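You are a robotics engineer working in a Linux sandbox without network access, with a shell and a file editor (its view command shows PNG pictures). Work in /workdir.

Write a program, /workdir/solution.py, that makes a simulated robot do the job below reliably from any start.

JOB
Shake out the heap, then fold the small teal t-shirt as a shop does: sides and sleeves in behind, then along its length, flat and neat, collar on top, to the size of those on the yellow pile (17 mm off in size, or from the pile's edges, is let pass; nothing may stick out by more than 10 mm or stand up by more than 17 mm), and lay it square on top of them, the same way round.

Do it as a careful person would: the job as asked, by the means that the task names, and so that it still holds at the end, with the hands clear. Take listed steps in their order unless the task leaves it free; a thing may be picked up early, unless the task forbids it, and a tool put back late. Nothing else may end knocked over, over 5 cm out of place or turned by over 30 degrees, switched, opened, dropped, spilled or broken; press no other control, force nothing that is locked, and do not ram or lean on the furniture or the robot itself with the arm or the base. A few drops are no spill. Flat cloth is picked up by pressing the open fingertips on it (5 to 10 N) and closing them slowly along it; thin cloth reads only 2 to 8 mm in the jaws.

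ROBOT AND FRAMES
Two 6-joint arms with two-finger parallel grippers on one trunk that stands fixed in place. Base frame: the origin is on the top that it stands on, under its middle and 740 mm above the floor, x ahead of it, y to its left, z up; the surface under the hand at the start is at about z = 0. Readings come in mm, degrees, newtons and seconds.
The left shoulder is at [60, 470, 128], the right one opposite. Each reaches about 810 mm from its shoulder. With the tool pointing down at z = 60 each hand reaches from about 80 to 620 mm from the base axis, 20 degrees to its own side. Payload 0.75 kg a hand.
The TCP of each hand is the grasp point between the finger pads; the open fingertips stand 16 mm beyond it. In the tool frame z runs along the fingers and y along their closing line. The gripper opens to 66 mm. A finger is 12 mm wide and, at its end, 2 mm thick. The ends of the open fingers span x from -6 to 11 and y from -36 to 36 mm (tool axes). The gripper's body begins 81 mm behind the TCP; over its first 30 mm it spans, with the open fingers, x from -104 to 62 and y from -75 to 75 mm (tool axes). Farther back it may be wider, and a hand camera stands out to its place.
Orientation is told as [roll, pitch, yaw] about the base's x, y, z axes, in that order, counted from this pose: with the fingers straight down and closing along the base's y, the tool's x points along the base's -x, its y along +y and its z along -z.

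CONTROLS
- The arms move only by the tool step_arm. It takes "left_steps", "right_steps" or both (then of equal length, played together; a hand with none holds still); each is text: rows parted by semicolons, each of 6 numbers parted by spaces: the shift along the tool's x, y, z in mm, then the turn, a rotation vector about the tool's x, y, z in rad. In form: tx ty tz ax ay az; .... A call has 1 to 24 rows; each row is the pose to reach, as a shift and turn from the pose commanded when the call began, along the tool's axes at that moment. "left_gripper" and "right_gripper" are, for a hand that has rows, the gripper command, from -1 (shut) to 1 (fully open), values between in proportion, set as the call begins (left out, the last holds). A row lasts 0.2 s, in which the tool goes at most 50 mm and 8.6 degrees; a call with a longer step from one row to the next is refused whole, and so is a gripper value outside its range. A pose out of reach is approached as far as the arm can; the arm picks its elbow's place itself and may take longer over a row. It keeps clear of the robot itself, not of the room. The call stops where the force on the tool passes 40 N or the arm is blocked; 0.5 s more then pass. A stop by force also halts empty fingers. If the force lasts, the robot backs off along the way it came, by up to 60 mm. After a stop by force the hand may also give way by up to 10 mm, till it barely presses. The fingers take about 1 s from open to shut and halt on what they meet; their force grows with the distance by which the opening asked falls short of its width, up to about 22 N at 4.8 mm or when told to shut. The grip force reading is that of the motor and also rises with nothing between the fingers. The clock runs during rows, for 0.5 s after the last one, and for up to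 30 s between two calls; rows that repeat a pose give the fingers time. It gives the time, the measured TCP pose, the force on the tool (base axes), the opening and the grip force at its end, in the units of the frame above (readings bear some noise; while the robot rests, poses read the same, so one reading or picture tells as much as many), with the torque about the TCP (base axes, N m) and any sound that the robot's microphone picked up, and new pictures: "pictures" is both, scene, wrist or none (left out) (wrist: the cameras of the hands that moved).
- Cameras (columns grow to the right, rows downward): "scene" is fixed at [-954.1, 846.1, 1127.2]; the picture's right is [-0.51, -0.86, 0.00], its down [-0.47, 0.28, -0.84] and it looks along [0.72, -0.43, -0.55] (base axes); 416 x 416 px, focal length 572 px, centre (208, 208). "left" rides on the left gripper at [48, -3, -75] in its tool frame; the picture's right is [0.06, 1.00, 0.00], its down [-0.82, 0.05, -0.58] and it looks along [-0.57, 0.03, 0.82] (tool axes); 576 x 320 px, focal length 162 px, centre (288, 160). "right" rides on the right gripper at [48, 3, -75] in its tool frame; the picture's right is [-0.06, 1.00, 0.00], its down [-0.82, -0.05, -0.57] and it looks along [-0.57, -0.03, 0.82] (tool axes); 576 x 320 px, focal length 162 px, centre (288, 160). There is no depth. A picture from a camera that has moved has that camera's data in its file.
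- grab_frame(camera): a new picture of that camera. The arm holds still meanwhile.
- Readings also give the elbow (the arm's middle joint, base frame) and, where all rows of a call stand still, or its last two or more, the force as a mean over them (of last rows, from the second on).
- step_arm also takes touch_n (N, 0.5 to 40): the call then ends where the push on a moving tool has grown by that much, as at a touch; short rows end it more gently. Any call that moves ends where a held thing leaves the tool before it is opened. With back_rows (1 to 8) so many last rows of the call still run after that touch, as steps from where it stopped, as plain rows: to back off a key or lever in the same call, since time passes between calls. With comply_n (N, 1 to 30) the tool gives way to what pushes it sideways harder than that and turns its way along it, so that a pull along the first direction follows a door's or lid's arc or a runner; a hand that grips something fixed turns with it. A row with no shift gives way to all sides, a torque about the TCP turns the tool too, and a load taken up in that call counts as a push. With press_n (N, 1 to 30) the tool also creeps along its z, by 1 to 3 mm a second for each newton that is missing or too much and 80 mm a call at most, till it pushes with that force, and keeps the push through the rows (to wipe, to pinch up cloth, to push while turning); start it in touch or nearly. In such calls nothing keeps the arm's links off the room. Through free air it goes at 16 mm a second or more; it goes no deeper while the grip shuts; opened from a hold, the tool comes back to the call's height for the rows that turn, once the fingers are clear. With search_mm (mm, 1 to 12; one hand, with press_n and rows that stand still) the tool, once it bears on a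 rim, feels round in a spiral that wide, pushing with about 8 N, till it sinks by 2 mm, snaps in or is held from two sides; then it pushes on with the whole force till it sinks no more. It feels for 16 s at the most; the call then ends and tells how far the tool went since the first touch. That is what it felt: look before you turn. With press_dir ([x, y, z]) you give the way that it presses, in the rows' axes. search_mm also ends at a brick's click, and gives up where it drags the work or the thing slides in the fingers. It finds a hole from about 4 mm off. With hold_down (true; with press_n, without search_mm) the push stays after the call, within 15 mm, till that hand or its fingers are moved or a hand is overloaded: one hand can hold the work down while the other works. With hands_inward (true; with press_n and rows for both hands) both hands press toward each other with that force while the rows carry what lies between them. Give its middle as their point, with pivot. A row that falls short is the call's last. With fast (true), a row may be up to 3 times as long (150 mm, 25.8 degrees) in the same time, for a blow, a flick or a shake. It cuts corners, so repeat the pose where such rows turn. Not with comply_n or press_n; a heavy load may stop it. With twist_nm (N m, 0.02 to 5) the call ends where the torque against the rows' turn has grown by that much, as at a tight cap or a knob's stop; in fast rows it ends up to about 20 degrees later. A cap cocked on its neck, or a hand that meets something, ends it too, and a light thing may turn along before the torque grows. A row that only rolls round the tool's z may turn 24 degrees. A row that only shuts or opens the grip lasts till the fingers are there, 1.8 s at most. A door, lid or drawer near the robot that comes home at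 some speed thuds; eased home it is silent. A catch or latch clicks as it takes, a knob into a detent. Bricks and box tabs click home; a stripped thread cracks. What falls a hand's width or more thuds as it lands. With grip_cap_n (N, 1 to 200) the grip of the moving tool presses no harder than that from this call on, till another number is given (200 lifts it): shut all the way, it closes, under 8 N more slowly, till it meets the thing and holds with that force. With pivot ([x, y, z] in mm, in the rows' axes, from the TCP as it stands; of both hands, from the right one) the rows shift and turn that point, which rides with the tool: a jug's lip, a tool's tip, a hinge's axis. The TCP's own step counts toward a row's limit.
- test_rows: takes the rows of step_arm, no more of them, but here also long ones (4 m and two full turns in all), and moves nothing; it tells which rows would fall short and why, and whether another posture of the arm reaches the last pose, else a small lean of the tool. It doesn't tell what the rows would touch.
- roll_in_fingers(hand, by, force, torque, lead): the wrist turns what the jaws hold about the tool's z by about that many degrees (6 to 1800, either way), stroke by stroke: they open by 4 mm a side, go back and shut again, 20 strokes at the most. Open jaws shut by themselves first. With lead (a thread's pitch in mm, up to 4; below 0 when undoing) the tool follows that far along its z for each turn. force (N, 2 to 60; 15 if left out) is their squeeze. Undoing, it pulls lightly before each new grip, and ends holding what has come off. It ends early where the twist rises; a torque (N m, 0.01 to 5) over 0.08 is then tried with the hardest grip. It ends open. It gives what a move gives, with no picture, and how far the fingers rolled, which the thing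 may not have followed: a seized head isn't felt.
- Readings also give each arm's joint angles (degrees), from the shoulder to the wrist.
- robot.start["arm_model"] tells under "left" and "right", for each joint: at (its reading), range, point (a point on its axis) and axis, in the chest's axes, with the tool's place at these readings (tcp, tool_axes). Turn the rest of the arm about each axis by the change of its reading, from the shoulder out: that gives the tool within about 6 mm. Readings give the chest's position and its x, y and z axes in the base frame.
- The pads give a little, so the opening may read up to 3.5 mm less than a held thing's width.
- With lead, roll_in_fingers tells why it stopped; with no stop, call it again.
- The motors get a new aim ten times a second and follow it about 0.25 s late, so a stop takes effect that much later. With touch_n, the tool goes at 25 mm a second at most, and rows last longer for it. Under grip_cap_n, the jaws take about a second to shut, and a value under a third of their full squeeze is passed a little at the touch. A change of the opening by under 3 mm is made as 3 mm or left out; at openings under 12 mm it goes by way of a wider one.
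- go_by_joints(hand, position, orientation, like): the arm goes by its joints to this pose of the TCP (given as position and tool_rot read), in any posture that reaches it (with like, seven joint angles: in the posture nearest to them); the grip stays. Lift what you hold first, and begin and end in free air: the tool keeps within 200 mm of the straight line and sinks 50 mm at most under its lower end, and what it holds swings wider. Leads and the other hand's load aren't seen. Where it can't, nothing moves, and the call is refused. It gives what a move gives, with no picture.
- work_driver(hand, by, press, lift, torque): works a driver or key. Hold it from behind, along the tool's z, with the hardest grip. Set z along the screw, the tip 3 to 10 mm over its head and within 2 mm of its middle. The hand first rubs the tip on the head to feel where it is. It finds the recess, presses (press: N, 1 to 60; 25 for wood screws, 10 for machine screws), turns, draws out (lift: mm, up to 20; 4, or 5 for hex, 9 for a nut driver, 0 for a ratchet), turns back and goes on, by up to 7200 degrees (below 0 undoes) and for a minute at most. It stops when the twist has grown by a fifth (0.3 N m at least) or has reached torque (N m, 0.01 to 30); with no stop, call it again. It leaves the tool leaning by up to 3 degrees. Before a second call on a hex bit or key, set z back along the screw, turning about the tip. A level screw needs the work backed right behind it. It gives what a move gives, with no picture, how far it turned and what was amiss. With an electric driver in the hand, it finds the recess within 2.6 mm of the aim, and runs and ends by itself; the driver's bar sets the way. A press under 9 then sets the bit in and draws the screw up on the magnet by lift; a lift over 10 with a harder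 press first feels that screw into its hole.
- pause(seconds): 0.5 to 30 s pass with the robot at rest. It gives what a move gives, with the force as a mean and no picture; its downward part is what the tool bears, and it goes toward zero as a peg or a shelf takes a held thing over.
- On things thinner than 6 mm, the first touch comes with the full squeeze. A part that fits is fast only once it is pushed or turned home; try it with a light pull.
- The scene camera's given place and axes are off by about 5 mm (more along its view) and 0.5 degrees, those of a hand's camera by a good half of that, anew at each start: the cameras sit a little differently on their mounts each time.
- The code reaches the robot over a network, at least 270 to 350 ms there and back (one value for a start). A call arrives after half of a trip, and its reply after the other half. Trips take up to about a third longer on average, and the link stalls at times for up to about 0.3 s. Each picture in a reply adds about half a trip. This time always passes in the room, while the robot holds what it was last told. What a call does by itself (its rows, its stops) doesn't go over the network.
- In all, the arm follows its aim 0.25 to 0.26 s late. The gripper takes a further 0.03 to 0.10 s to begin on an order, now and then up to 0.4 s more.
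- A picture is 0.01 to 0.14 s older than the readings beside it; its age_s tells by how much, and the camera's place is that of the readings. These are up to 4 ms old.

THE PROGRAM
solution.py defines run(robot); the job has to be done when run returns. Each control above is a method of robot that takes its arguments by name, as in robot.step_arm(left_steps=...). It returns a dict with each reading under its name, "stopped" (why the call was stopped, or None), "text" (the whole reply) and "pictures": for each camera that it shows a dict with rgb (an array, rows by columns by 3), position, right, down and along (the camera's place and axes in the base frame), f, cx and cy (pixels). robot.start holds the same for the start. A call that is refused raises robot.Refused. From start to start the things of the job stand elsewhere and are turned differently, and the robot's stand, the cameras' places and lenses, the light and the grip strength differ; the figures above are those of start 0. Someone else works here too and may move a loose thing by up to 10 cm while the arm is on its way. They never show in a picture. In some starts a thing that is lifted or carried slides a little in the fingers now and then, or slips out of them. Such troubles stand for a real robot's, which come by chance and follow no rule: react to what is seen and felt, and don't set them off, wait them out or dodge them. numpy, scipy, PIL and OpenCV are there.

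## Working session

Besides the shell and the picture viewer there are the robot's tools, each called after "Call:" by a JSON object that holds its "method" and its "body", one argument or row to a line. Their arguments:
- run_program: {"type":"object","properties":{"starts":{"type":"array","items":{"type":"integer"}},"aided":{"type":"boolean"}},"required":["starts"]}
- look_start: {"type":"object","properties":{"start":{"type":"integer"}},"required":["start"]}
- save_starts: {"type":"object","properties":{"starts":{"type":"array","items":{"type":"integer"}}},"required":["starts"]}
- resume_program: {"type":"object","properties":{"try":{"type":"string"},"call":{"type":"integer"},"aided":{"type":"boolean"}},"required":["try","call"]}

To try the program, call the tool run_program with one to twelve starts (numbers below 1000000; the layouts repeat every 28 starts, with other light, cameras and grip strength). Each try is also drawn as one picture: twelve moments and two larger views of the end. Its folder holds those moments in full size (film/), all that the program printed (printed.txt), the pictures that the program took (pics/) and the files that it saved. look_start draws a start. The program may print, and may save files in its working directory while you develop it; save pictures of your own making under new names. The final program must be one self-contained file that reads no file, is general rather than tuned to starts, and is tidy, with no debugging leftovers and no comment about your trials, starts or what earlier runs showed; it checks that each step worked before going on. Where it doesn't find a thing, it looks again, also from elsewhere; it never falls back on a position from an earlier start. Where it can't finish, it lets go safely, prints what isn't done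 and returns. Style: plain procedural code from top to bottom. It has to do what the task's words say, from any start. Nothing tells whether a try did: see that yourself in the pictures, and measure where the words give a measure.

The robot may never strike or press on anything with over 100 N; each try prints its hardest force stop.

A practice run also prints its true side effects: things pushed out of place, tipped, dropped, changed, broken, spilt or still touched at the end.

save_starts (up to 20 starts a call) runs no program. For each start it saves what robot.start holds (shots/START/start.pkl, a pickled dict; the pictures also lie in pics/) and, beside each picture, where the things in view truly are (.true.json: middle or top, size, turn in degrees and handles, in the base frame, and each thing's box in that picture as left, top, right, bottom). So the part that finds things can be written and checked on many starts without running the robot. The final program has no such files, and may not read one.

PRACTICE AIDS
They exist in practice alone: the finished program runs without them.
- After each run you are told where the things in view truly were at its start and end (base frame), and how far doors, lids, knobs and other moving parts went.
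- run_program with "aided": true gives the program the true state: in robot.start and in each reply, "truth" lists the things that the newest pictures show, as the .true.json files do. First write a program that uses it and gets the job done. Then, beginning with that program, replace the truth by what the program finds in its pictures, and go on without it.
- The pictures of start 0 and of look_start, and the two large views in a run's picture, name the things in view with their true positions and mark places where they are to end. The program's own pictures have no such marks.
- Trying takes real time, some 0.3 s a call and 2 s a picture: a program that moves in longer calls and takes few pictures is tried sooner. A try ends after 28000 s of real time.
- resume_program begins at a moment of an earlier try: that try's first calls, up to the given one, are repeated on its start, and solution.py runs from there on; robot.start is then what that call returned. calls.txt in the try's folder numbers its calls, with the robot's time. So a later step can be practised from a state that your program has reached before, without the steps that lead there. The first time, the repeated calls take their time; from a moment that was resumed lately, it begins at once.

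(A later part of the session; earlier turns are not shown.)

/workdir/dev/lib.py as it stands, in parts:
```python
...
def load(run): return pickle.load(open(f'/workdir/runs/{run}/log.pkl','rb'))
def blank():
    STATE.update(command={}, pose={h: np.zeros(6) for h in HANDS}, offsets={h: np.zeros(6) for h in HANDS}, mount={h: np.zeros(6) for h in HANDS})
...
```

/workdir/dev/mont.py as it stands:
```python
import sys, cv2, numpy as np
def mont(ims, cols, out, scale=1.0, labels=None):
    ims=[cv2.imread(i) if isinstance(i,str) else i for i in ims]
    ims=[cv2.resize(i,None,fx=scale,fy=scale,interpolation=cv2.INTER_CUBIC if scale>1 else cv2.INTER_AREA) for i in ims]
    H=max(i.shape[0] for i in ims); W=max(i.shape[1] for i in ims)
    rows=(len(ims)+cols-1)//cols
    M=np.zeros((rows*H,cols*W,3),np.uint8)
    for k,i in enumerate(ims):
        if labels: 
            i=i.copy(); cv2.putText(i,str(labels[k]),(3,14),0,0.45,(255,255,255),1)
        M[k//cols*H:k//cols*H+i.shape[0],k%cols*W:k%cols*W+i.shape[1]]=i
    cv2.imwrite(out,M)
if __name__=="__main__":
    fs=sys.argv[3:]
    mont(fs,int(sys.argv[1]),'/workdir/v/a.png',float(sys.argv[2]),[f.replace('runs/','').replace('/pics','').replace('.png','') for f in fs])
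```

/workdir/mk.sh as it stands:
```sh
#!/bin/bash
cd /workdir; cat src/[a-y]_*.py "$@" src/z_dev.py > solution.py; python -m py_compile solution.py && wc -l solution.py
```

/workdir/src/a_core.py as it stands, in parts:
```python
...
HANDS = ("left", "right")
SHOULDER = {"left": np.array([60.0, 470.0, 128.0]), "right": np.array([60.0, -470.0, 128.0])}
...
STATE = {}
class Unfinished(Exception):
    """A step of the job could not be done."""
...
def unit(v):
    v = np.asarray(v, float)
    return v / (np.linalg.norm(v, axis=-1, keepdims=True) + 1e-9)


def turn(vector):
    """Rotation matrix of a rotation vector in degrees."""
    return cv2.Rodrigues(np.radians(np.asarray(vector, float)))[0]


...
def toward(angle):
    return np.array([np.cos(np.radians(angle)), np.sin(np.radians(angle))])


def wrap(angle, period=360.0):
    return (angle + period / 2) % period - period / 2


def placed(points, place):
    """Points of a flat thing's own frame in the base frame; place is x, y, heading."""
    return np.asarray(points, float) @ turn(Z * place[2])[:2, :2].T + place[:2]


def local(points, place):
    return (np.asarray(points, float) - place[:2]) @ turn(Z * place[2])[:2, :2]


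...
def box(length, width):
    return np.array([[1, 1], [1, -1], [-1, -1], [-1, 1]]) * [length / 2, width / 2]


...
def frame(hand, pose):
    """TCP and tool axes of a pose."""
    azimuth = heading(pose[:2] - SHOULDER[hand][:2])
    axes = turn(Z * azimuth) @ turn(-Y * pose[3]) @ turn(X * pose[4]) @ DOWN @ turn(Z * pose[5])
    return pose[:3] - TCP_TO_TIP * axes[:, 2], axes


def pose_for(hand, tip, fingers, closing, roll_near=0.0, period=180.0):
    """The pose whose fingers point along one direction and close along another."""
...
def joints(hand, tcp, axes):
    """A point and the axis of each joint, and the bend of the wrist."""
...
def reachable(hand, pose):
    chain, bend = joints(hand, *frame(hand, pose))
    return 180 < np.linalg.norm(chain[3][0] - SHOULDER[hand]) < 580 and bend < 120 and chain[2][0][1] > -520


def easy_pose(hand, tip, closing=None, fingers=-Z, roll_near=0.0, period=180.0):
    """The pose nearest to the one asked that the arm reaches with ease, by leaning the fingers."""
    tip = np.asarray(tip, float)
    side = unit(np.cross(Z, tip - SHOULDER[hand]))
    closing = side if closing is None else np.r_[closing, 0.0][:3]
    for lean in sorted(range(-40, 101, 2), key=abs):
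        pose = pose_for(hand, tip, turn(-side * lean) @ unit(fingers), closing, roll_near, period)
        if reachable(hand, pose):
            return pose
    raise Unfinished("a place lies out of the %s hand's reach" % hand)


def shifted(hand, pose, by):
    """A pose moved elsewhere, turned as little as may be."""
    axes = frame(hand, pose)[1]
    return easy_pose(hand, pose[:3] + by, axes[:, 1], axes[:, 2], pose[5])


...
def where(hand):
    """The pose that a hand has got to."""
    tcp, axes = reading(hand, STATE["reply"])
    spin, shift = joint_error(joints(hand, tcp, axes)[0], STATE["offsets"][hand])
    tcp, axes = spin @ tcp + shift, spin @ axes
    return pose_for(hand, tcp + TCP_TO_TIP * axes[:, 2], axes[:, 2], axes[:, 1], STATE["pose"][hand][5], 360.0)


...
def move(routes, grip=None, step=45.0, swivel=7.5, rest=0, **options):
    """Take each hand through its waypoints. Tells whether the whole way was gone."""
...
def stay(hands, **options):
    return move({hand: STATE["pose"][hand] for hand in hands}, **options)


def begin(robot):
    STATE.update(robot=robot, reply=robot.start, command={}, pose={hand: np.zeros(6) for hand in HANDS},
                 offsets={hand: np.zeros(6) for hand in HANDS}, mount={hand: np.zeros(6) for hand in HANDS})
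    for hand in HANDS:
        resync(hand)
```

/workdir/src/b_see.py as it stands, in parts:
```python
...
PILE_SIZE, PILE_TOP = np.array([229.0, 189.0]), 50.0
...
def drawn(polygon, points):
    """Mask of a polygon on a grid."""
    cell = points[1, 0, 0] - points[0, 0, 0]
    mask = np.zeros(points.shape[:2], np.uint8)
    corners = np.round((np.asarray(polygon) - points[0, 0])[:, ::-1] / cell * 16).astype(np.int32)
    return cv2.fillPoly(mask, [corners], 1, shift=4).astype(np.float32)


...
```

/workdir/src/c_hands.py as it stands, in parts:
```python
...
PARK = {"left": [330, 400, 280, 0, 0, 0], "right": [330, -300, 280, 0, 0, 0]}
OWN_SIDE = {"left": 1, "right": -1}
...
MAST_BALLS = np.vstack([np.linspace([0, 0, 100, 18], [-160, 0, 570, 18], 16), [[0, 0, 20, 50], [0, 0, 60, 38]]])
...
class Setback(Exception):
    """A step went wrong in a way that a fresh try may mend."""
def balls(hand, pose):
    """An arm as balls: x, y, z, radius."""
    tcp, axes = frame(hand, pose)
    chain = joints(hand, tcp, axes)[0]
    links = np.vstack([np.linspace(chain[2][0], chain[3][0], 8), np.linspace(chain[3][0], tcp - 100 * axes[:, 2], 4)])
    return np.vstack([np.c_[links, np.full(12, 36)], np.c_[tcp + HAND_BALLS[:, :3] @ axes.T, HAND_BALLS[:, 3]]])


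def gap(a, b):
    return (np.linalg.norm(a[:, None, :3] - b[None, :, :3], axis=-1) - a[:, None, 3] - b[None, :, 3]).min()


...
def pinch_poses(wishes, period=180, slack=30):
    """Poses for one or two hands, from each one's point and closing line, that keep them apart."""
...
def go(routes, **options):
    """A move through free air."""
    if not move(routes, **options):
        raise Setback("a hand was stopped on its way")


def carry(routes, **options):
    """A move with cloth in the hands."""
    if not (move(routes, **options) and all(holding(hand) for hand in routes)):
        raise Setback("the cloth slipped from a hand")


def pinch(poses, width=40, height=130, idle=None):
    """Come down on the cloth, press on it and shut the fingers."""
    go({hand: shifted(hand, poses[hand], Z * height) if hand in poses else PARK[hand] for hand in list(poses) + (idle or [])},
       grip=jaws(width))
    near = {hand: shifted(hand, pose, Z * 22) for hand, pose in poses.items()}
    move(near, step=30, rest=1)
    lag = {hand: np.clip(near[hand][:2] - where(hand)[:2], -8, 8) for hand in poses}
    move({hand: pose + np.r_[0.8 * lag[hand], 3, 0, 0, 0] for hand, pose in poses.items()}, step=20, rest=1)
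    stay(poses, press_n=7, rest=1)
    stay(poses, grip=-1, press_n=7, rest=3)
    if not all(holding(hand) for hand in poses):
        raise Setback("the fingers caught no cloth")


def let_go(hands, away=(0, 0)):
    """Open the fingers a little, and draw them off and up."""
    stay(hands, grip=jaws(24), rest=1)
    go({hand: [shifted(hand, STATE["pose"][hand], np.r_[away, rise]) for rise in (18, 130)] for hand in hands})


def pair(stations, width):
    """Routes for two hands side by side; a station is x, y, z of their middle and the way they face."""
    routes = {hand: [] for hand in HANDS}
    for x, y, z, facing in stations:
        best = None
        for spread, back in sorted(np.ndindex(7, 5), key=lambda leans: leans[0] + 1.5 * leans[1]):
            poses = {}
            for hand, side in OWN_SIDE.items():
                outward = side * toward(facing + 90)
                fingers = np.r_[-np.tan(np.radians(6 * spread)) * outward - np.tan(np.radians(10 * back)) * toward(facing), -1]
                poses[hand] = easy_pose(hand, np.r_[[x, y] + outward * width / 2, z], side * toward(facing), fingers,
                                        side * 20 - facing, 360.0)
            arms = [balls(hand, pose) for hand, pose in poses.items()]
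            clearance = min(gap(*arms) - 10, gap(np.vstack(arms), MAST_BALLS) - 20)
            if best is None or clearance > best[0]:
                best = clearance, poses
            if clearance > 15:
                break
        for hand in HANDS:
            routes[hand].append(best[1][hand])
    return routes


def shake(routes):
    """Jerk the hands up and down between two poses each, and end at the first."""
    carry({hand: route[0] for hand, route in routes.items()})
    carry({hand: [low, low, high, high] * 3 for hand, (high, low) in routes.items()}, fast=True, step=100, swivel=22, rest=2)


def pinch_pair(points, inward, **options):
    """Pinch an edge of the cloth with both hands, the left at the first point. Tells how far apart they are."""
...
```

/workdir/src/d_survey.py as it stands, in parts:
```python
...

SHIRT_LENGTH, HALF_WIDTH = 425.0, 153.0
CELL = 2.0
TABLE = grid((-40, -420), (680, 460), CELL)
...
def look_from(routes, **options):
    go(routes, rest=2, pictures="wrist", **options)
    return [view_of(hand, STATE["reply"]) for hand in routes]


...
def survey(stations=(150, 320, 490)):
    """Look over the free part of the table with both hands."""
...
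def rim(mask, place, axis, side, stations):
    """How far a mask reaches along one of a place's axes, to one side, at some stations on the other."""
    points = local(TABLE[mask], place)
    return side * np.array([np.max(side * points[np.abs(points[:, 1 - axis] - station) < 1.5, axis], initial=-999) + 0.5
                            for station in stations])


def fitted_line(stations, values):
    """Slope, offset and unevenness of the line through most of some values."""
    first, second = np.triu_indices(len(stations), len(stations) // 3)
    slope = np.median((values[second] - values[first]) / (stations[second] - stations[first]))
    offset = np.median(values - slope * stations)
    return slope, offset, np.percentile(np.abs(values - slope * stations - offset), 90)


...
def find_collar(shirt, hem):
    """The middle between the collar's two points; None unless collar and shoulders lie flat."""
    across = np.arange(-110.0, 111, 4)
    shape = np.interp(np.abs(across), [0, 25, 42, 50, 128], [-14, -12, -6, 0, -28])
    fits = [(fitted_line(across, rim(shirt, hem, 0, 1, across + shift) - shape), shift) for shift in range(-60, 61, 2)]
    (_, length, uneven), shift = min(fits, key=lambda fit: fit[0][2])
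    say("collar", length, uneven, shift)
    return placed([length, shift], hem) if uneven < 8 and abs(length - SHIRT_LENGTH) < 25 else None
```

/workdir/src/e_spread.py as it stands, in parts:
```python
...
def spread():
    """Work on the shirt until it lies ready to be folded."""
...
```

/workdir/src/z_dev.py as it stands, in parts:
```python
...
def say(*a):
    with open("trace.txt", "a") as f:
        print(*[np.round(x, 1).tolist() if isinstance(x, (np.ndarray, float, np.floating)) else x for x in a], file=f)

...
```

```bash
cd /workdir; python - <<'E'
s=open('src/d_survey.py').read()
s=s.replace("425.0, 153.0","425.0, 156.0").replace("uneven < 8 and","uneven < 12 and")
s+='''

def fitted_box(mask, place):
    """Place, length and width of a nearly rectangular thing, from a rough place of it."""
    for _ in range(3):
        points = local(TABLE[mask], place)
        low, high = np.percentile(points, [15, 85], axis=0)
        along = np.arange(low[0], high[0], 4.0)
        slopes = [fitted_line(along, rim(mask, place, 1, side, along))[0] for side in (1, -1)]
        place = np.r_[placed((low + high) / 2, place), place[2] + np.degrees(np.mean(slopes))]
    half = (high - low) / 2
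    ends = np.array([[side * np.percentile(side * rim(mask, place, axis, side, np.linspace(-1, 1, 31) * half[1 - axis]), 70)
                      for axis in (0, 1)] for side in (-1, 1)])
    return np.r_[placed(ends.mean(0), place), place[2]], ends[1] - ends[0]


def look_at_pile(height):
    """Maps from the right hand above the pile, true at some height."""
    views = []
    for x, y in ((-75, -30), (25, 30)):
        views += look_from({"right": easy_pose("right", np.r_[STATE["pile"][:2] + [x, y], 290], Y)}, grip=1)
    return from_above(views, height)
'''
open('src/d_survey.py','w').write(s)
s=open('src/c_hands.py').read()
s=s.replace('''def pinch(poses, width=40, height=130, idle=None):
    """Come down on the cloth, press on it and shut the fingers."""''','''def pinch(poses, width=40, height=130, idle=None, sweep=(0, 0)):
    """Come down on the cloth, press on it and shut the fingers. A sweep keeps the leading finger still."""''')
s=s.replace('''    stay(poses, grip=-1, press_n=7, rest=3)
''','''    move({hand: STATE["pose"][hand] + np.r_[sweep, 0, 0, 0, 0] for hand in poses}, grip=-1, press_n=7, step=7, rest=3)
''')
s=s.replace('''def let_go(''','''def settle(goals):
    """Make up for the lag of the soft joints, so that the hands come to rest where they should."""
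    for _ in range(2):
        errors = {hand: goal[:3] - where(hand)[:3] for hand, goal in goals.items()}
        if np.abs(list(errors.values())).max() > 3:
            carry({hand: STATE["pose"][hand] + np.r_[np.clip(0.8 * error, -10, 10), 0, 0, 0] for hand, error in errors.items()}, rest=1)


def let_go(''')
open('src/c_hands.py','w').write(s)
E
cat > src/f_fold.py <<'E'

# ---------------------------------------------------------------- folding

def arc(start, end, height):
    """Points of the flattened half circle on which an edge of the cloth is turned over."""
    angles = np.linspace(0, np.pi, 7)[1:, None]
    flat = start + (end - start) * (1 - np.cos(angles)) / 2
    return np.c_[flat, 8 + (height - 8) * angles / np.pi + 0.35 * np.linalg.norm(end - start) * np.sin(angles)]


def turn_in(hand, axis, point, height):
    """Fold one side of the shirt over its back by a point of its edge, given in the shirt's frame."""
    side = np.sign(point[1])
    inward = -side * toward(axis[2] + 90)
    poses = pinch_poses({hand: (np.r_[placed(point, axis) + 8 * inward, 0], inward)}, slack=15)
    if poses is None:
        raise Setback("the %s hand cannot get at the shirt's side" % hand)
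    pinch(poses, idle=[other for other in HANDS if other != hand], sweep=20 * inward)
    start = STATE["pose"][hand]
    axes = frame(hand, start)[1]
    route = []
    for k, tip in enumerate(arc(start[:2], placed([point[0], side * (PILE_SIZE[1] - 5) - point[1]], axis), height)):
        tilted = turn(np.cross(Z, np.r_[inward, 0]) * 4 * k) @ axes
        route.append(easy_pose(hand, tip, tilted[:, 1], tilted[:, 2], start[5]))
    carry({hand: route}, step=25, rest=1)
    settle({hand: route[-1]})
    let_go([hand], 15 * inward)


def fold_sides(shirt, axis, length):
    """Fold both sides and then both sleeves in behind. Returns the strip's mask."""
    for hand, side in (("right", 1), ("left", -1)):
        turn_in(hand, axis, [20, rim(shirt, axis, 1, side, [20, 30, 40]).mean()], 18)
    shirt = survey((150, 400))["shirt"]
    for hand, side, height in (("right", 1, 20), ("left", -1, 26)):
        along = np.arange(0.6 * length, length, 3)
        reach = side * rim(shirt, axis, 1, side, along)
        outermost = reach > reach.max() - 5
        turn_in(hand, axis, [along[outermost].mean(), side * reach.max()], height)
    return survey()["shirt"]


def end_corners(mask, place, width, end):
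    """Two points near the corners of one end of a strip that points toward the robot, the left one first."""
    across = np.array([-1, 1]) * (width / 2 - 24)
    return placed([[np.median(rim(mask, place, 0, end, y + np.arange(-6, 7, 3))), y] for y in across], place)


def fold_length(strip, axis):
    """Bring the hem to the shoulders. Returns the packet's mask."""
    place, size = fitted_box(strip, axis)
    say("strip", place, size)
    forward = toward(place[2])
    hem, shoulders = (end_corners(strip, place, size[1], end) for end in (-1, 1))
    width = pinch_pair(hem, forward, sweep=20 * forward)
    start = np.mean([where(hand)[:2] for hand in HANDS], axis=0)
    routes = pair([(*point, place[2] - 180) for point in arc(start, shoulders.mean(0) - 14 * forward, 30)], width)
    carry(routes, step=30, rest=1)
    settle({hand: route[-1] for hand, route in routes.items()})
    let_go(HANDS, 10 * forward)
    return survey((140, 280))["shirt"]


def stack(packet, axis):
    """Lift the packet by its collar end and lay it on the pile, which turns its front up."""
    go({"left": PARK["left"]})
    pile, pile_size = fitted_box(look_at_pile(PILE_TOP - 8)["pile"], STATE["pile"])
    STATE["pile"] = pile
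    place, size = fitted_box(packet, axis)
    say("pile", pile, pile_size, "packet", place, size)
    inward, facing = -toward(place[2]), wrap(place[2] - 180)
    width = pinch_pair(end_corners(packet, place, size[1], 1), inward, width=50, sweep=25 * inward)
    held = local(np.mean([where(hand)[:2] for hand in HANDS], axis=0), place)
    hang = held[0] + size[0] / 2
    lift = [(*placed(held - [hang * x, 0], place), z, facing) for x, z in ((0.1, 70), (0.5, 190), (0.9, 320))]
    carry(pair(lift, width), step=30)
    start = -size[0] / 2 - 5
    way = [(*placed([x, held[1]], pile), PILE_TOP + z, pile[2])
           for x, z in ((start, hang + 60), (start, hang + 15), (start + 0.55 * hang, 0.55 * hang + 20), (held[0] - 25, 55), (held[0] + 10, 26))]
    carry(pair([(260, -40, 330, pile[2] / 2), way[0]], width), step=30, rest=4, pictures="scene")
    routes = pair(way[1:], width)
    carry(routes, step=20, rest=1)
    settle({hand: route[-1] for hand, route in routes.items()})
    let_go(HANDS, 10 * toward(pile[2]))
    go({"left": PARK["left"]})
    say("laid", *fitted_box(look_at_pile(PILE_TOP + 18)["shirt"], pile))
E
cat > dev/x4.py <<'E'
def run(robot):
    begin(robot)
    learn_the_room()
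    say("pile", STATE["pile"], "room", STATE["room"])
    shirt, axis, length = spread()
    say("READY", axis, length)
    stack(fold_length(fold_sides(shirt, axis, length), axis), axis)
E
cat > /tmp/dryA.py <<'E'
import os
PILE=np.array(eval(os.environ.get("PILE","[185,-220,0]")),float)
def learn_the_room():
    STATE["pile"] = PILE.copy(); STATE["room"]=0
    go({"left": easy_pose("left", [330, 230, 320], Y), "right": PARK["right"]})
HALF=np.array([[0,156],[260,156],[245,170],[305,205],[397,128],[425,50],[411,25]],float)
SH=np.vstack([HALF,HALF[::-1]*[1,-1]])
AX=np.r_[placed([425,0],np.array([130.,160,-12])),168]
SEQ=[box(190,130)+[125,140], placed(box(300,80),np.array([320,100,-46])), placed(np.minimum(SH,[320,999]),np.array([230,70,0])), placed(SH,AX),placed(SH,AX),
     placed(np.clip(SH,[0,-94],[999,94]),AX), placed(np.clip(SH,[200,-94],[999,94]),AX), placed(box(229,189),PILE), placed(box(229,189),PILE)]
def from_above(views,height=0):
    m=drawn(SEQ.pop(0), TABLE)>0
    return {"shirt":m,"footprint":m,"pile":m,"print":m&False}
def print_faces_robot(m): return True
E
./mk.sh dev/x4.py /tmp/dryA.py; python dev/fake.py 009_start0 0 | sed -E 's/ F\[[^]]*\] o[0-9.]+ g0//g; s/real=//; s/dry>//' | sed -n '20,200p' | cut -c1-170
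```

```text
1050 solution.py
[12] spread>open_out>hang_and_trail>shake t=24.8 1 l:[380, 80, 550, 72, 0, 0] 
[13] spread>open_out>hang_and_trail t=26.6 1 l:[425, -10, 500, 76, 0, 0] 
[14] spread>open_out>hang_and_trail t=30.6 1 l:[170, 260, 170, 0, 0, 0] 
[15] spread>open_out>hang_and_trail t=33.0 1 r:[260, -40, 260, 4, 0, 65] 
[16] spread>open_out>hang_and_trail t=35.0 1 r:[420, -10, 260, 30, 0, 48] 
length 463.2
[17] spread>open_out>pinch_end>pinch t=37.2 2 r:[414, 4, 130, 14, -1, 7] 
[18] spread>open_out>pinch_end>pinch t=39.0 2 r:[414, 4, 22, 10, -1, 7] 
[19] spread>open_out>pinch_end>pinch t=40.2 2 r:[414, 4, 3, 10, -1, 7] 
[20] spread>open_out>pinch_end>pinch t=41.4 2 r:[414, 4, 3, 10, -1, 7] 
[21] spread>open_out>pinch_end>pinch t=43.0 2 r:[414, 4, 3, 10, -1, 7] 
[22] spread>open_out>shake t=46.2 2 l:[300, 279, 470, 26, 0, 48] r:[300, -119, 470, 42, 0, -27] 
[23] spread>open_out>shake t=49.8 2 l:[300, 279, 470, 26, 0, 48] r:[300, -119, 470, 42, 0, -27] 
[24] spread>open_out t=52.0 2 l:[210, 279, 370, 2, 0, 38] r:[210, -119, 370, 8, 0, -23] 
[25] spread>open_out t=55.8 2 l:[560, 279, 30, 0, 0, 69] r:[560, -119, 30, 12, 0, -54] 
[26] spread>open_out>let_go t=57.0 2 l:[560, 279, 30, 0, 0, 69] r:[560, -119, 30, 12, 0, -54] 
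[27] spread>open_out>let_go t=58.6 2 l:[560, 279, 160, 4, 0, 69] r:[560, -119, 160, 22, 0, -54] 
[28] spread>survey t=62.4 2 l:[490, 220, 300, 16, 0, -29] r:[490, -40, 300, 40, 0, 37] 
[29] spread>survey t=64.4 2 l:[320, 220, 300, 0, 0, -44] r:[320, -40, 300, 18, 0, 58] 
[30] spread>survey t=66.4 2 l:[150, 220, 300, 0, 0, -70] r:[150, -40, 300, 4, 0, 78] 
collar 331.8 8.5 60
print 0.0 hem [229.5, 70.0, 0.0]
[31] spread>lay_by_hem>pinch_pair>pinch t=69.8 3 l:[238, 207, 130, 0, 0, 34] r:[238, -67, 130, 0, 0, -24] 
[32] spread>lay_by_hem>pinch_pair>pinch t=71.6 4 l:[238, 207, 22, 0, 0, 34] r:[238, -67, 22, 0, 0, -24] 
[33] spread>lay_by_hem>pinch_pair>pinch t=72.8 4 l:[238, 206, 3, 0, 0, 34] r:[238, -67, 3, 0, 0, -24] 
[34] spread>lay_by_hem>pinch_pair>pinch t=74.0 4 l:[238, 206, 3, 0, 0, 34] r:[238, -67, 3, 0, 0, -24] 
[35] spread>lay_by_hem>pinch_pair>pinch t=75.6 4 l:[238, 206, 3, 0, 0, 34] r:[238, -67, 3, 0, 0, -24] 
[36] spread>lay_by_hem t=77.4 4 l:[269, 214, 200, 0, 0, 39] r:[269, -64, 200, 0, 0, -27] 
[37] spread>lay_by_hem>shake t=79.8 4 l:[300, 218, 510, 42, 0, 35] r:[300, -58, 510, 58, 0, -17] 
[38] spread>lay_by_hem>shake t=83.4 4 l:[300, 218, 510, 42, 0, 35] r:[300, -58, 510, 58, 0, -17] 
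[39] spread>lay_by_hem>change_hands t=88.8 4 l:[436, 34, 22, 2, 0, 121] r:[164, -14, 22, 0, 0, 67] 
[40] spread>lay_by_hem>change_hands>let_go t=90.0 4 l:[436, 34, 22, 2, 0, 121] r:[164, -14, 22, 0, 0, 67] 
[41] spread>lay_by_hem>change_hands>let_go t=91.6 4 l:[436, 34, 152, 14, 0, 121] r:[164, -14, 152, 0, 0, 67] 
[42] spread>lay_by_hem>change_hands t=95.0 4 l:[300, 250, 200, 0, 0, 47] r:[300, -130, 200, 0, 0, -35] 
[43] spread>lay_by_hem>change_hands t=97.6 4 l:[153, 115, 160, 0, 0, -45] r:[447, -55, 160, 12, 0, -103] 
[44] spread>lay_by_hem>change_hands>pinch_pair>pinch t=99.8 4 l:[164, -19, 130, 0, 0, -88] r:[437, 29, 130, 25, -13, -142] 
[45] spread>lay_by_hem>change_hands>pinch_pair>pinch t=101.6 4 l:[164, -19, 22, 0, 0, -88] r:[437, 29, 22, 17, -13, -139] 
[46] spread>lay_by_hem>change_hands>pinch_pair>pinch t=102.8 5 l:[164, -19, 3, 0, 0, -88] r:[437, 29, 3, 15, -13, -139] 
[47] spread>lay_by_hem>change_hands>pinch_pair>pinch t=104.0 5 l:[164, -19, 3, 0, 0, -88] r:[437, 29, 3, 15, -13, -139] 
[48] spread>lay_by_hem>change_hands>pinch_pair>pinch t=105.6 5 l:[164, -19, 3, 0, 0, -88] r:[437, 29, 3, 15, -13, -139] 
[49] spread>lay_by_hem>change_hands t=109.0 5 l:[202, 178, 400, 10, 0, -19] r:[398, -18, 400, 50, 0, -77] 
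[50] spread>lay_by_hem>shake t=111.4 5 l:[300, 218, 510, 42, 0, 35] r:[300, -59, 510, 58, 0, -17] 
[51] spread>lay_by_hem>shake t=115.0 5 l:[300, 218, 510, 42, 0, 35] r:[300, -59, 510, 58, 0, -17] 
[52] spread>lay_by_hem t=117.8 5 l:[130, 302, 460, 24, 0, 32] r:[72, 31, 460, 50, 0, 7] 
[53] spread>lay_by_hem t=123.0 5 l:[570, 208, 20, 2, 0, 75] r:[512, -63, 20, 12, 0, -35] 
[54] spread>lay_by_hem>let_go t=124.2 5 l:[570, 208, 20, 2, 0, 75] r:[512, -63, 20, 12, 0, -35] 
[55] spread>lay_by_hem>let_go t=125.8 5 l:[583, 205, 150, 16, 0, 75] r:[526, -66, 150, 24, 0, -36] 
[56] spread>survey t=129.8 5 l:[490, 220, 300, 16, 0, -29] r:[490, -40, 300, 40, 0, 37] 
[57] spread>survey t=131.8 5 l:[320, 220, 300, 0, 0, -44] r:[320, -40, 300, 18, 0, 58] 
[58] spread>survey t=133.8 5 l:[150, 220, 300, 0, 0, -70] r:[150, -40, 300, 4, 0, 78] 
collar 426.8 1.4 0
print 0.0 hem [546.7, 71.7, -191.9]
READY [546.7, 71.7, 168.1] 426.8
[59] fold_sides>turn_in>pinch t=136.4 6 l:[330, 400, 280, 0, 0, 0] r:[497, -69, 130, 16, -8, 52] 
[60] fold_sides>turn_in>pinch t=138.2 6 r:[497, -69, 22, 8, -8, 54] 
[61] fold_sides>turn_in>pinch t=139.4 6 r:[497, -69, 3, 6, -8, 54] 
[62] fold_sides>turn_in>pinch t=140.6 6 r:[497, -69, 3, 6, -8, 54] 
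[63] fold_sides>turn_in>pinch t=142.6 6 r:[501, -49, 3, 6, -8, 54] 
[64] fold_sides>turn_in t=145.2 7 r:[521, 48, 18, 38, -18, 32] 
[65] fold_sides>turn_in>let_go t=146.4 7 r:[521, 48, 18, 38, -18, 32] 
[66] fold_sides>turn_in>let_go t=148.0 7 r:[524, 63, 148, 49, -19, 28] 
[67] fold_sides>turn_in>pinch t=150.8 7 l:[558, 221, 130, 6, 0, -15] r:[330, -300, 280, 0, 0, 0] 
[68] fold_sides>turn_in>pinch t=152.6 7 l:[558, 220, 22, 0, 0, -15] 
[69] fold_sides>turn_in>pinch t=153.8 7 l:[558, 221, 3, 0, 0, -15] 
[70] fold_sides>turn_in>pinch t=155.0 7 l:[558, 221, 3, 0, 0, -15] 
[71] fold_sides>turn_in>pinch t=157.0 7 l:[554, 201, 3, 0, 0, -15] 
[72] fold_sides>turn_in t=159.8 7 l:[533, 103, 18, 9, 18, -19] 
[73] fold_sides>turn_in>let_go t=161.0 7 l:[533, 103, 18, 9, 18, -19] 
[74] fold_sides>turn_in>let_go t=162.6 7 l:[530, 89, 148, 21, 18, -16] 
[75] fold_sides>survey t=165.2 7 l:[400, 220, 300, 0, 0, -36] r:[400, -40, 300, 28, 0, 48] 
[76] fold_sides>survey t=167.6 7 l:[150, 220, 300, 0, 0, -70] r:[150, -40, 300, 4, 0, 78] 
[77] fold_sides>turn_in>pinch t=169.6 8 l:[330, 400, 280, 0, 0, 0] r:[208, -59, 130, 0, 0, 82] 
[78] fold_sides>turn_in>pinch t=171.4 8 r:[208, -59, 22, 0, 0, 82] 
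[79] fold_sides>turn_in>pinch t=172.6 8 r:[208, -59, 3, 0, 0, 82] 
[80] fold_sides>turn_in>pinch t=173.8 8 r:[208, -59, 3, 0, 0, 82] 
[81] fold_sides>turn_in>pinch t=175.8 8 r:[212, -40, 3, 0, 0, 82] 
[82] fold_sides>turn_in t=179.2 8 r:[254, 156, 20, 24, -2, 81] 
[83] fold_sides>turn_in>let_go t=180.4 8 r:[254, 156, 20, 24, -2, 81] 
[84] fold_sides>turn_in>let_go t=182.0 8 r:[257, 171, 150, 36, -2, 80] 
[85] fold_sides>turn_in>pinch t=185.0 8 l:[290, 328, 130, -31, 4, -11] r:[330, -300, 280, 0, 0, 0] 
[86] fold_sides>turn_in>pinch t=186.8 8 l:[290, 328, 22, -31, 4, -11] 
[87] fold_sides>turn_in>pinch t=188.0 8 l:[290, 328, 3, -31, 4, -11] 
[88] fold_sides>turn_in>pinch t=189.2 8 l:[290, 328, 3, -31, 4, -11] 
[89] fold_sides>turn_in>pinch t=191.2 8 l:[286, 309, 3, -31, 4, -11] 
[90] fold_sides>turn_in t=195.0 8 l:[245, 113, 26, -45, 0, -42] 
[91] fold_sides>turn_in>let_go t=196.2 8 l:[245, 113, 26, -45, 0, -42] 
[92] fold_sides>turn_in>let_go t=197.8 8 l:[242, 98, 156, -29, -1, -42] 
[93] fold_sides>survey t=200.6 8 l:[150, 220, 300, 0, 0, -70] r:[150, -40, 300, 4, 0, 78] 
[94] fold_sides>survey t=202.6 8 l:[320, 220, 300, 0, 0, -44] r:[320, -40, 300, 18, 0, 58] 
[95] fold_sides>survey t=204.6 8 l:[490, 220, 300, 16, 0, -29] r:[490, -40, 300, 40, 0, 37] 
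strip [341.4, 115.5, 168.0] [420.3, 191.0]
[96] fold_length>pinch_pair>pinch t=208.2 9 l:[553, 144, 130, 16, -19, 65] r:[523, 4, 130, 34, 15, -26] 
[97] fold_length>pinch_pair>pinch t=210.0 9 l:[553, 144, 22, 8, -19, 68] r:[523, 4, 22, 26, 15, -28] 
[98] fold_length>pinch_pair>pinch t=211.2 9 l:[553, 144, 3, 8, -19, 68] r:[523, 4, 3, 26, 15, -28] 
[99] fold_length>pinch_pair>pinch t=212.4 9 l:[553, 144, 3, 8, -19, 68] r:[523, 4, 3, 26, 15, -28] 
[100] fold_length>pinch_pair>pinch t=214.4 9 l:[533, 148, 3, 8, -19, 68] r:[503, 8, 3, 26, 15, -28] 
[101] fold_length t=219.4 9 l:[171, 225, 30, 20, -14, 34] r:[141, 85, 30, 24, -2, 3] 
[102] fold_length>let_go t=220.6 9 l:[171, 225, 30, 20, -14, 34] r:[141, 85, 30, 24, -2, 3] 
[103] fold_length>let_go t=222.2 9 l:[161, 227, 160, 20, -13, 32] r:[131, 87, 160, 24, -2, 4] 
[104] fold_length>survey t=226.4 9 l:[140, 220, 300, 0, 0, -72] r:[140, -40, 300, 2, 0, 79] 
[105] fold_length>survey t=228.4 10 l:[280, 220, 300, 0, 0, -49] r:[280, -40, 300, 14, 0, 62] 
[106] stack t=230.2 10 l:[330, 400, 280, 0, 0, 0] 
[107] stack>look_at_pile t=232.6 10 r:[110, -250, 290, -4, 0, 77] 
[108] stack>look_at_pile t=234.4 10 r:[210, -190, 290, 0, 0, 62] 
pile [185.0, -220.0, 0.0] [231.0, 189.0] packet [243.2, 136.4, 168.1] [220.4, 190.1]
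[109] stack>pinch_pair>pinch t=237.8 10 l:[166, 225, 130, 25, -17, 32] r:[136, 86, 130, 10, -1, 4] 
[110] stack>pinch_pair>pinch t=239.6 10 l:[166, 225, 22, 25, -17, 32] r:[136, 86, 22, 10, -1, 4] 
[111] stack>pinch_pair>pinch t=240.8 10 l:[166, 225, 3, 25, -17, 32] r:[136, 86, 3, 10, -1, 4] 
[112] stack>pinch_pair>pinch t=242.0 10 l:[166, 225, 3, 25, -17, 32] r:[136, 86, 3, 10, -1, 4] 
[113] stack>pinch_pair>pinch t=244.2 10 l:[191, 220, 3, 25, -17, 32] r:[161, 81, 3, 10, -1, 4] 
[114] stack t=247.6 10 l:[348, 187, 320, 3, -5, 57] r:[319, 48, 320, 38, 2, -12] 
Traceback (most recent call last):
  File "/workdir/solution.py", line 1046, in run
    main(Spy(robot))
    ~~~~^^^^^^^^^^^^
  File "/workdir/solution.py", line 982, in run
    stack(fold_length(fold_sides(shirt, axis, length), axis), axis)
    ~~~~~^^^^^^^^^^^^^^^^^^^^^^^^^^^^^^^^^^^^^^^^^^^^^^^^^^^^^^^^^^
  File "/workdir/solution.py", line 969, in stack
    carry(pair([(260, -40, 330, pile[2] / 2), way[0]], width), step=30, rest=4, pictures="scene")
          ~~~~^^^^^^^^^^^^^^^^^^^^^^^^^^^^^^^^^^^^^^^^^^^^^^^
  File "/workdir/solution.py", line 554, in pair
    poses[hand] = easy_pose(hand, np.r_[[x, y] + outward * width / 2, z], side * toward(facing), fingers,
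                  ~~~~~~~~~^^^^^^^^^^^^^^^^^^^^^^^^^^^^^^^^^^^^^^^^^^^^^^^^^^^^^^^^^^^^^^^^^^^^^^^^^^^^^^
  File "/workdir/solution.py", line 118, in easy_pose
    raise Unfinished("a place lies out of the %s hand's reach" % hand)
Unfinished: a place lies out of the right hand's reach
```

```bash
cd /workdir; python - <<'E'
import sys; sys.path.insert(0,'/workdir/dev')
from lib import *
import json
P=[]
for s in range(28):
    T=json.load(open(glob.glob(f'/workdir/shots/{s}/**/*scene*.true.json',recursive=True)[0]))['things']
    y=[t for t in T if 'yellow' in t['name']]; t=max(y,key=lambda t:t['centre'][2]); P.append([t['centre'][0],t['centre'][1],t['yaw']+90])
P=np.array(P); np.save('/workdir/dev/piles.npy',P)
print([ (i,)+tuple(int(v) for v in p) for i,p in enumerate(P)])
print('right near', np.array([placed([-120,-70],p) for p in P]).round().min(0), np.array([placed([-120,-70],p) for p in P]).round().max(0))
print('left near', np.array([placed([-120,70],p) for p in P]).round().min(0), np.array([placed([-120,70],p) for p in P]).round().max(0))
for tip in ([65,-290,330],[65,-290,270],[-10,-320,270],[20,-345,270]):
    print(tip)
    for lean in range(-50,41,10):
        pose=np.r_[tip,lean,0,0]; ch,b=joints('right',*frame('right',pose)); print('  ',lean,round(np.linalg.norm(ch[3][0]-SHOULDER['right'])),round(b),ch[2][0].round(),ch[3][0].round())
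E
```

```text
Traceback (most recent call last):
  File "<stdin>", line 7, in <module>
ValueError: max() iterable argument is empty
```

```bash
cd /workdir; python - <<'E'
import sys; sys.path.insert(0,'/workdir/dev')
from lib import *
import json
P=[]
for s in range(28):
    T=sum([json.load(open(f))['things'] for f in glob.glob(f'/workdir/shots/{s}/**/*.true.json',recursive=True)],[])
    y=[t for t in T if 'yellow' in t['name']]
    if not y: print('none',s); continue
    t=max(y,key=lambda t:t['centre'][2]); P.append([t['centre'][0],t['centre'][1],t['yaw']+90])
P=np.array(P); np.save('/workdir/dev/piles.npy',P)
print([ tuple(int(v) for v in p) for i,p in enumerate(P)])
print('right near', np.array([placed([-120,-70],p) for p in P]).round().min(0), np.array([placed([-120,-70],p) for p in P]).round().max(0))
print('left near', np.array([placed([-120,70],p) for p in P]).round().min(0), np.array([placed([-120,70],p) for p in P]).round().max(0))
for tip in ([65,-290,330],[65,-290,270],[-10,-320,270],[20,-345,270]):
    print(tip)
    for lean in range(-50,41,15):
        pose=np.r_[tip,lean,0,0]; ch,b=joints('right',*frame('right',pose)); print('  ',lean,round(np.linalg.norm(ch[3][0]-SHOULDER['right'])),round(b),ch[2][0].round(),ch[3][0].round())
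E
```

```text
none 15
[(185, -220, 1), (99, -222, 7), (96, -226, -17), (199, -222, -4), (180, -235, -5), (169, -223, -9), (173, -224, -19), (151, -231, 6), (151, -251, -19), (128, -250, -9), (130, -244, -5), (152, -234, -13), (189, -228, -16), (184, -202, -3), (161, -192, -1), (115, -235, 5), (138, -254, -8), (174, -232, -14), (201, -246, -11), (195, -176, 1), (138, -239, -8), (158, -223, -14), (152, -230, -21), (87, -221, 17), (178, -225, 4), (167, -223, 8), (151, -212, 9)]
right near [ -39. -323.] [  76. -248.]
left near [ -48. -189.] [  97. -108.]
[65, -290, 330]
   -50 485 147 [  61. -422.  430.] [  70. -125.  469.]
   -35 485 139 [  60. -457.  434.] [  68. -166.  507.]
   -20 478 129 [  59. -499.  433.] [  67. -216.  533.]
   -5 462 119 [  58. -546.  424.] [  66. -271.  545.]
   10 438 107 [  57. -595.  407.] [  64. -327.  542.]
   25 407 94 [  55. -643.  380.] [  62. -381.  525.]
   40 370 80 [  54. -687.  343.] [  61. -429.  495.]
[65, -290, 270]
   -50 445 136 [  61. -424.  431.] [  70. -125.  409.]
   -35 440 127 [  60. -466.  434.] [  68. -166.  447.]
   -20 428 118 [  59. -513.  431.] [  67. -216.  473.]
   -5 409 108 [  57. -564.  419.] [  66. -271.  485.]
   10 382 96 [  56. -615.  397.] [  64. -327.  482.]
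   25 349 85 [  55. -664.  365.] [  62. -381.  465.]
   40 310 72 [  53. -706.  322.] [  61. -429.  435.]
[-10, -320, 270]
   -50 434 135 [  47. -441.  432.] [ -80. -170.  409.]
   -35 430 127 [  64. -479.  434.] [ -62. -208.  447.]
   -20 420 118 [  84. -522.  429.] [ -41. -253.  473.]
   -5 402 109 [ 105. -567.  415.] [ -18. -303.  485.]
   10 377 98 [ 127. -613.  390.] [   6. -354.  482.]
   25 346 87 [ 147. -656.  355.] [  29. -403.  465.]
   40 308 75 [ 164. -693.  310.] [  49. -446.  435.]
[20, -345, 270]
   -50 408 135 [  61. -472.  434.] [ -30. -188.  409.]
   -35 408 128 [  74. -512.  431.] [ -18. -227.  447.]
   -20 401 120 [  88. -556.  420.] [  -2. -275.  473.]
   -5 387 111 [ 102. -601.  401.] [  14. -327.  485.]
   10 367 102 [ 116. -646.  372.] [  31. -381.  482.]
   25 340 91 [ 130. -688.  332.] [  48. -432.  465.]
   40 307 158 [ -18. -225.  294.] [  62. -477.  435.]
```

```bash
cd /workdir; python - <<'E'
s=open('src/c_hands.py').read()
a=s.index("def pair"); b=s.index("def shake")
s=s[:a]+'''def pair_poses(station, width):
    """Poses of two hands side by side, leaning apart and back as far as they must to keep clear."""
    facing, best = toward(station[3]), (0.0, None)
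    for spread, back in sorted(np.ndindex(7, 6), key=lambda leans: leans[0] + leans[1]):
        poses = {}
        for hand, side in OWN_SIDE.items():
            outward = side * toward(station[3] + 90)
            fingers = np.r_[-np.tan(np.radians(6 * spread)) * outward - np.tan(np.radians(10 * back)) * facing, -1]
            poses[hand] = eased(hand, np.r_[station[:2] + outward * width / 2, station[2]], side * facing, fingers,
                                side * 20 - station[3], 360.0)
        if all(pose is not None for pose in poses.values()):
            arms = [balls(hand, pose) for hand, pose in poses.items()]
            best = max(best, (min(gap(*arms), gap(np.vstack(arms), MAST_BALLS) - 10), poses), key=lambda fit: fit[0])
            if best[0] > 25:
                break
    if best[1] is None:
        raise Unfinished("the hands cannot carry the shirt there together")
    return best[1]


def pair(stations, width):
    """Routes for two hands side by side; a station is x, y, z of their middle and the way they face."""
    poses = [pair_poses(np.array(station, float), width) for station in stations]
    return {hand: [pose[hand] for pose in poses] for hand in HANDS}


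'''+s[b:]
open('src/c_hands.py','w').write(s)
s=open('src/a_core.py').read()
a=s.index("def easy_pose"); b=s.index("def shifted")
s=s[:a]+'''def eased(hand, tip, closing, fingers, roll_near, period):
    """The pose nearest to the one asked that the arm reaches with ease by leaning the fingers, or None."""
    tip = np.asarray(tip, float)
    side = unit(np.cross(Z, tip - SHOULDER[hand]))
    closing = side if closing is None else np.r_[closing, 0.0][:3]
    for lean in sorted(range(-39, 101, 3), key=abs):
        pose = pose_for(hand, tip, turn(-side * lean) @ unit(fingers), closing, roll_near, period)
        if reachable(hand, pose):
            return pose
    return None


def easy_pose(hand, tip, closing=None, fingers=-Z, roll_near=0.0, period=180.0):
    pose = eased(hand, tip, closing, fingers, roll_near, period)
    if pose is None:
        raise Unfinished("a place lies out of the %s hand's reach" % hand)
    return pose


'''+s[b:]
s=s.replace("bend < 120 and chain[2][0][1] > -520","bend < 121 and chain[2][0][1] > -530")
open('src/a_core.py','w').write(s)
s=open('src/f_fold.py').read()
s=s.replace("((start, hang + 60), (start, hang + 15),","((start, hang + 30), (start, hang + 10),").replace("(260, -40, 330,","(260, -40, 310,").replace("(0.9, 320)","(0.9, 300)")
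open('src/f_fold.py','w').write(s)
E
cat > /tmp/tp.py <<'E'
import sys; sys.path.insert(0,'/workdir/dev')
from lib import *
import fake
P=np.load('/workdir/dev/piles.npy'); blank()
for p in P[np.argsort(P[:,0])][[0,1,2,3,4,5,8,12,16,20,24,26]]:
    STATE['pile']=p; t=time.time()
    way=[(260,-40,310,p[2]/2)]+[(*placed([x,0],p),PILE_TOP+z,p[2]) for x,z in ((-115,225),(-115,205),(-8,127),(60,55),(95,26))]
    try: R=pair(way,142)
    except Unfinished as e: print(p,e); continue
    worst=[999,999,0,0,0]
    for i in range(len(way)-1):
        for k in np.linspace(0,1,6):
            q={h:R[h][i]*(1-k)+R[h][i+1]*k for h in HANDS}; B=[balls(h,q[h]) for h in HANDS]
            ch,b=joints('right',*frame('right',q['right'])); cl=joints('left',*frame('left',q['left']))[0]
            worst=[min(worst[0],gap(*B)),min(worst[1],gap(np.vstack(B),MAST_BALLS)),max(worst[2],b),min(worst[3],ch[2][0][1]),max(worst[4],np.linalg.norm(cl[3][0]-cl[0][0]))]
    print(p,np.round(worst),'L',R['left'][1][3:].round(),'R',R['right'][1][3:].round(),'end',R['left'][-1][3:].round(),R['right'][-1][3:].round(),round(time.time()-t,1))
E
python /tmp/tp.py
```

```text
[  87. -221.   17.] [  28.   50.  121. -597.  574.] L [ 52. -12. -18.] R [56. 18.  4.] end [24.  3. -7.] [ 16.  18. -48.] 1.1
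[  96. -226.  -17.] [   7.   44.  119. -573.  580.] L [ 37. -13.  10.] R [-1. -4. 41.] end [ 35. -17.  24.] [ -7.  19. -20.] 0.9
[  99. -222.    7.] [  16.   37.  117. -681.  578.] L [ 45.   3. -10.] R [-15.  -3.  15.] end [24. -2.  4.] [ 18.  16. -41.] 1.0
[ 115. -235.    5.] [  15.   49.  120. -668.  579.] L [45.  0. -8.] R [-21.   0.  13.] end [ 26. -12.   7.] [  5.  20. -48.] 0.7
[ 128. -250.   -9.] [  20.   62.  117. -686.  579.] L [ 46. -21.   4.] R [-16.  12.  26.] end [ 37. -18.  19.] [-13.  15. -41.] 0.9
[ 130. -244.   -5.] [  16.   62.  118. -702.  579.] L [ 45. -10.   1.] R [-19.   2.  21.] end [ 35. -19.  16.] [-14.  15. -44.] 0.9
[ 151. -212.    9.] [  26.   69.  110. -620.  575.] L [43. -4. -9.] R [53. 11. -3.] end [24. -3.  7.] [ 15.  19. -51.] 1.1
[ 152. -234.  -13.] [  26.  129.  113. -538.  579.] L [ 44. -39.  10.] R [-2. 36. 28.] end [37. -9. 24.] [ -6.   8. -37.] 0.7
[ 169. -223.   -9.] [  29.  138.  112. -529.  579.] L [ 43. -39.   8.] R [ 2. 39. 17.] end [ 32. -18.  23.] [-13.  15. -43.] 0.8
[ 180. -235.   -5.] [  29.  140.  117. -529.  579.] L [ 49. -40.   5.] R [-2. 40.  7.] end [ 37. -18.  19.] [-15.  13. -50.] 0.7
[ 195. -176.    1.] [  30.  135.  106. -529.  574.] L [ 35. -39.   1.] R [13. 40. -8.] end [23. -8. 19.] [ 17.  17. -44.] 1.1
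[ 201. -246.  -11.] [  26.  133.  116. -534.  575.] L [ 43. -19.  11.] R [-13.  20.   6.] end [42.  0. 24.] [  0.   0. -47.] 0.4
```

```bash
cd /workdir; python - <<'E'
s=open('src/c_hands.py').read()
a=s.index("def pair_poses"); b=s.index("def shake")
s=s[:a]+'''def pair_poses(station, width, spread, back):
    """Poses of two hands side by side that lean apart and back, and how clear they keep."""
    facing, poses = toward(station[3]), {}
    for hand, side in OWN_SIDE.items():
        outward = side * toward(station[3] + 90)
        fingers = np.r_[-np.tan(np.radians(spread)) * outward - np.tan(np.radians(back)) * facing, -1]
        poses[hand] = eased(hand, np.r_[station[:2] + outward * width / 2, station[2]], side * facing, fingers,
                            side * 20 - station[3], 360.0)
        if poses[hand] is None:
            return None, -1.0
    arms = [balls(hand, pose) for hand, pose in poses.items()]
    return poses, min(gap(*arms), gap(np.vstack(arms), MAST_BALLS) - 10)


def pair(stations, width):
    """Routes for two hands side by side; a station is x, y, z of their middle and the way they face."""
    best, routes = 0.0, None
    for spread, back in sorted(np.ndindex(7, 6), key=sum):
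        poses, least = [], np.inf
        for station in np.array(stations, float):
            found, clearance = pair_poses(station, width, 6 * spread, 10 * back)
            poses, least = poses + [found], min(least, clearance)
            if least <= best:
                break
        if least > best:
            best, routes = least, {hand: [pose[hand] for pose in poses] for hand in HANDS}
        if best > 24:
            break
    if routes is None:
        raise Unfinished("the hands cannot carry the shirt there together")
    return routes


'''+s[b:]
open('src/c_hands.py','w').write(s)
s=open('src/a_core.py').read()
s=s.replace('''    return 180 < np.linalg.norm(chain[3][0] - SHOULDER[hand]) < 580 and bend < 121 and chain[2][0][1] > -530''','''    wrist = chain[3][0] - SHOULDER[hand]
    in_front = wrist[:2] @ unit(pose[:2] - SHOULDER[hand][:2]) > 110
    return in_front and 180 < np.linalg.norm(wrist) < 580 and bend < 121 and chain[2][0][1] > -530''')
open('src/a_core.py','w').write(s)
E
sed -i 's/way=\[(260,-40,310,p\[2\]\/2)\]+/way=[(260,-40,300,p[2]\/2),(*placed([0,50],p),280,p[2])]+/' /tmp/tp.py; python /tmp/tp.py
```

```text
[  87. -221.   17.] the hands cannot carry the shirt there together
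[  96. -226.  -17.] [  19.   93.  119. -540.  578.] L [ 40. -44.  20.] R [11. 49. 14.] end [ 47. -42.  21.] [-21.  47. -28.] 1.8
[  99. -222.    7.] [  -2.   65.  117. -548.  579.] L [ 32. -27.  -4.] R [  8.  33. -20.] end [ 22. -30.   5.] [ -9.  32. -51.] 1.2
[ 115. -235.    5.] [   8.   91.  121. -530.  578.] L [ 40. -39.  -1.] R [ -5.  41. -26.] end [ 32. -41.   8.] [-25.  33. -59.] 1.4
[ 128. -250.   -9.] [  18.  118.  119. -528.  580.] L [ 49. -49.  14.] R [ -5.  50. -14.] end [ 63. -47.  11.] [-34.  39. -54.] 1.9
[ 130. -244.   -5.] [  21.  117.  119. -530.  579.] L [ 48. -50.  11.] R [ -4.  50. -21.] end [ 58. -49.  12.] [-33.  41. -60.] 1.7
[ 151. -212.    9.] [  24.  118.  120. -530.  580.] L [ 35. -47.  -2.] R [-13.  51. -47.] end [ 31. -50.   9.] [-34.  42. -77.] 1.1
[ 152. -234.  -13.] [  29.  133.  121. -529.  579.] L [ 46. -44.  19.] R [-11.  49. -14.] end [ 53. -42.  18.] [-35.  38. -49.] 0.6
[ 169. -223.   -9.] [  31.  141.  119. -529.  579.] L [ 41. -47.  19.] R [-13.  49. -25.] end [ 50. -45.  19.] [-35.  39. -56.] 0.7
[ 180. -235.   -5.] [  25.  152.  121. -525.  580.] L [ 48. -48.  14.] R [-18.  47. -36.] end [ 57. -47.  14.] [-39.  34. -63.] 0.7
[ 195. -176.    1.] [  29.  135.  113. -528.  580.] L [ 26. -42.  15.] R [  1.  44. -35.] end [ 25. -43.  22.] [-17.  41. -61.] 0.9
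[ 201. -246.  -11.] [  31.  170.  121. -515.  580.] L [ 50. -43.  18.] R [-19.  45. -33.] end [ 64. -41.  13.] [-41.  31. -59.] 0.6
```

```bash
cd /workdir; python - <<'E'
s=open('src/c_hands.py').read()
s=s.replace('''def pair_poses(station, width, spread, back):''','''def pair_poses(station, width, spreads, back):''')
s=s.replace('''    for hand, side in OWN_SIDE.items():
        outward = side * toward(station[3] + 90)''','''    for (hand, side), spread in zip(OWN_SIDE.items(), spreads):
        outward = side * toward(station[3] + 90)''')
s=s.replace('''    for spread, back in sorted(np.ndindex(7, 6), key=sum):''','''    for left, right, back in sorted(np.ndindex(8, 4, 4), key=lambda leans: np.linalg.norm(np.multiply(leans, [1, 1, 2]))):''')
s=s.replace("6 * spread, 10 * back)","(8 * left, 8 * right), 12 * back)").replace("if best > 24:","if best > 20:")
open('src/c_hands.py','w').write(s)
s=open('src/a_core.py').read()
s=s.replace("bend < 121","bend < 122")
open('src/a_core.py','w').write(s)
s=open('src/f_fold.py').read()
s=s.replace("width / 2 - 24","width / 2 - 20")
s=s.replace('''    carry(pair([(260, -40, 310, pile[2] / 2), way[0]], width), step=30, rest=4, pictures="scene")
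    routes = pair(way[1:], width)
    carry(routes, step=20, rest=1)
''','''    routes = pair([(260, -40, 295, pile[2] / 2), (*placed([0, 50], pile), 285, pile[2])] + way, width)
    carry({hand: route[:3] for hand, route in routes.items()}, step=30, rest=4, pictures="scene")
    carry({hand: route[3:] for hand, route in routes.items()}, step=20, rest=1)
''')
open('src/f_fold.py','w').write(s)
E
sed -i 's/pair(way,142)/pair(way,149)/' /tmp/tp.py; python /tmp/tp.py
```

```text
[  87. -221.   17.] [  24.   35.  122. -543.  575.] L [ 43.  -7. -14.] R [  4.  28. -28.] end [ 42. -14.  -6.] [ -9.  26. -57.] 2.5
[  96. -226.  -17.] [  31.   37.  117. -540.  564.] L [ 43. -25.  18.] R [-1. 12. 10.] end [ 41. -29.  22.] [ -4.  11. -19.] 3.9
[  99. -222.    7.] [  32.   37.  118. -539.  553.] L [ 49. -13.  -3.] R [ -8.  23. -19.] end [ 47. -20.   3.] [-17.  17. -47.] 3.1
[ 115. -235.    5.] [  21.   34.  120. -542.  576.] L [40.  0. -1.] R [ -6.  -0. -20.] end [40. -5.  6.] [  0.   0. -48.] 1.7
[ 128. -250.   -9.] [  18.   70.  117. -545.  580.] L [ 38. -18.  14.] R [-4. 14. -9.] end [ 39. -20.  18.] [  5.  19. -41.] 1.2
[ 130. -244.   -5.] [  19.   58.  118. -541.  573.] L [39. -8. 10.] R [ -6.  -0. -14.] end [ 38. -13.  15.] [  0.   0. -43.] 1.8
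[ 151. -212.    9.] [  20.   54.  120. -533.  573.] L [40.  1. -1.] R [  0.   0. -31.] end [40. -5.  6.] [  0.   0. -54.] 1.2
[ 152. -234.  -13.] [  18.   87.  114. -538.  576.] L [ 37. -24.  20.] R [ 2. 14. -9.] end [ 41. -27.  22.] [  6.  19. -37.] 2.6
[ 169. -223.   -9.] [  19.   73.  114. -538.  562.] L [ 38. -14.  17.] R [  5.   2. -16.] end [ 37. -17.  22.] [  6.   5. -41.] 1.9
[ 180. -235.   -5.] [  20.   99.  119. -536.  575.] L [ 36. -20.  14.] R [ -5.  11. -25.] end [ 37. -24.  19.] [ -9.   8. -49.] 1.9
[ 195. -176.    1.] [  24.   64.  112. -528.  536.] L [39. -8. 10.] R [  0.   0. -28.] end [ 38. -13.  16.] [  0.   0. -47.] 1.1
[ 201. -246.  -11.] [  21.  125.  117. -546.  580.] L [ 41. -20.  20.] R [ 10.  17. -23.] end [ 45. -22.  22.] [  2.  20. -49.] 1.1
```

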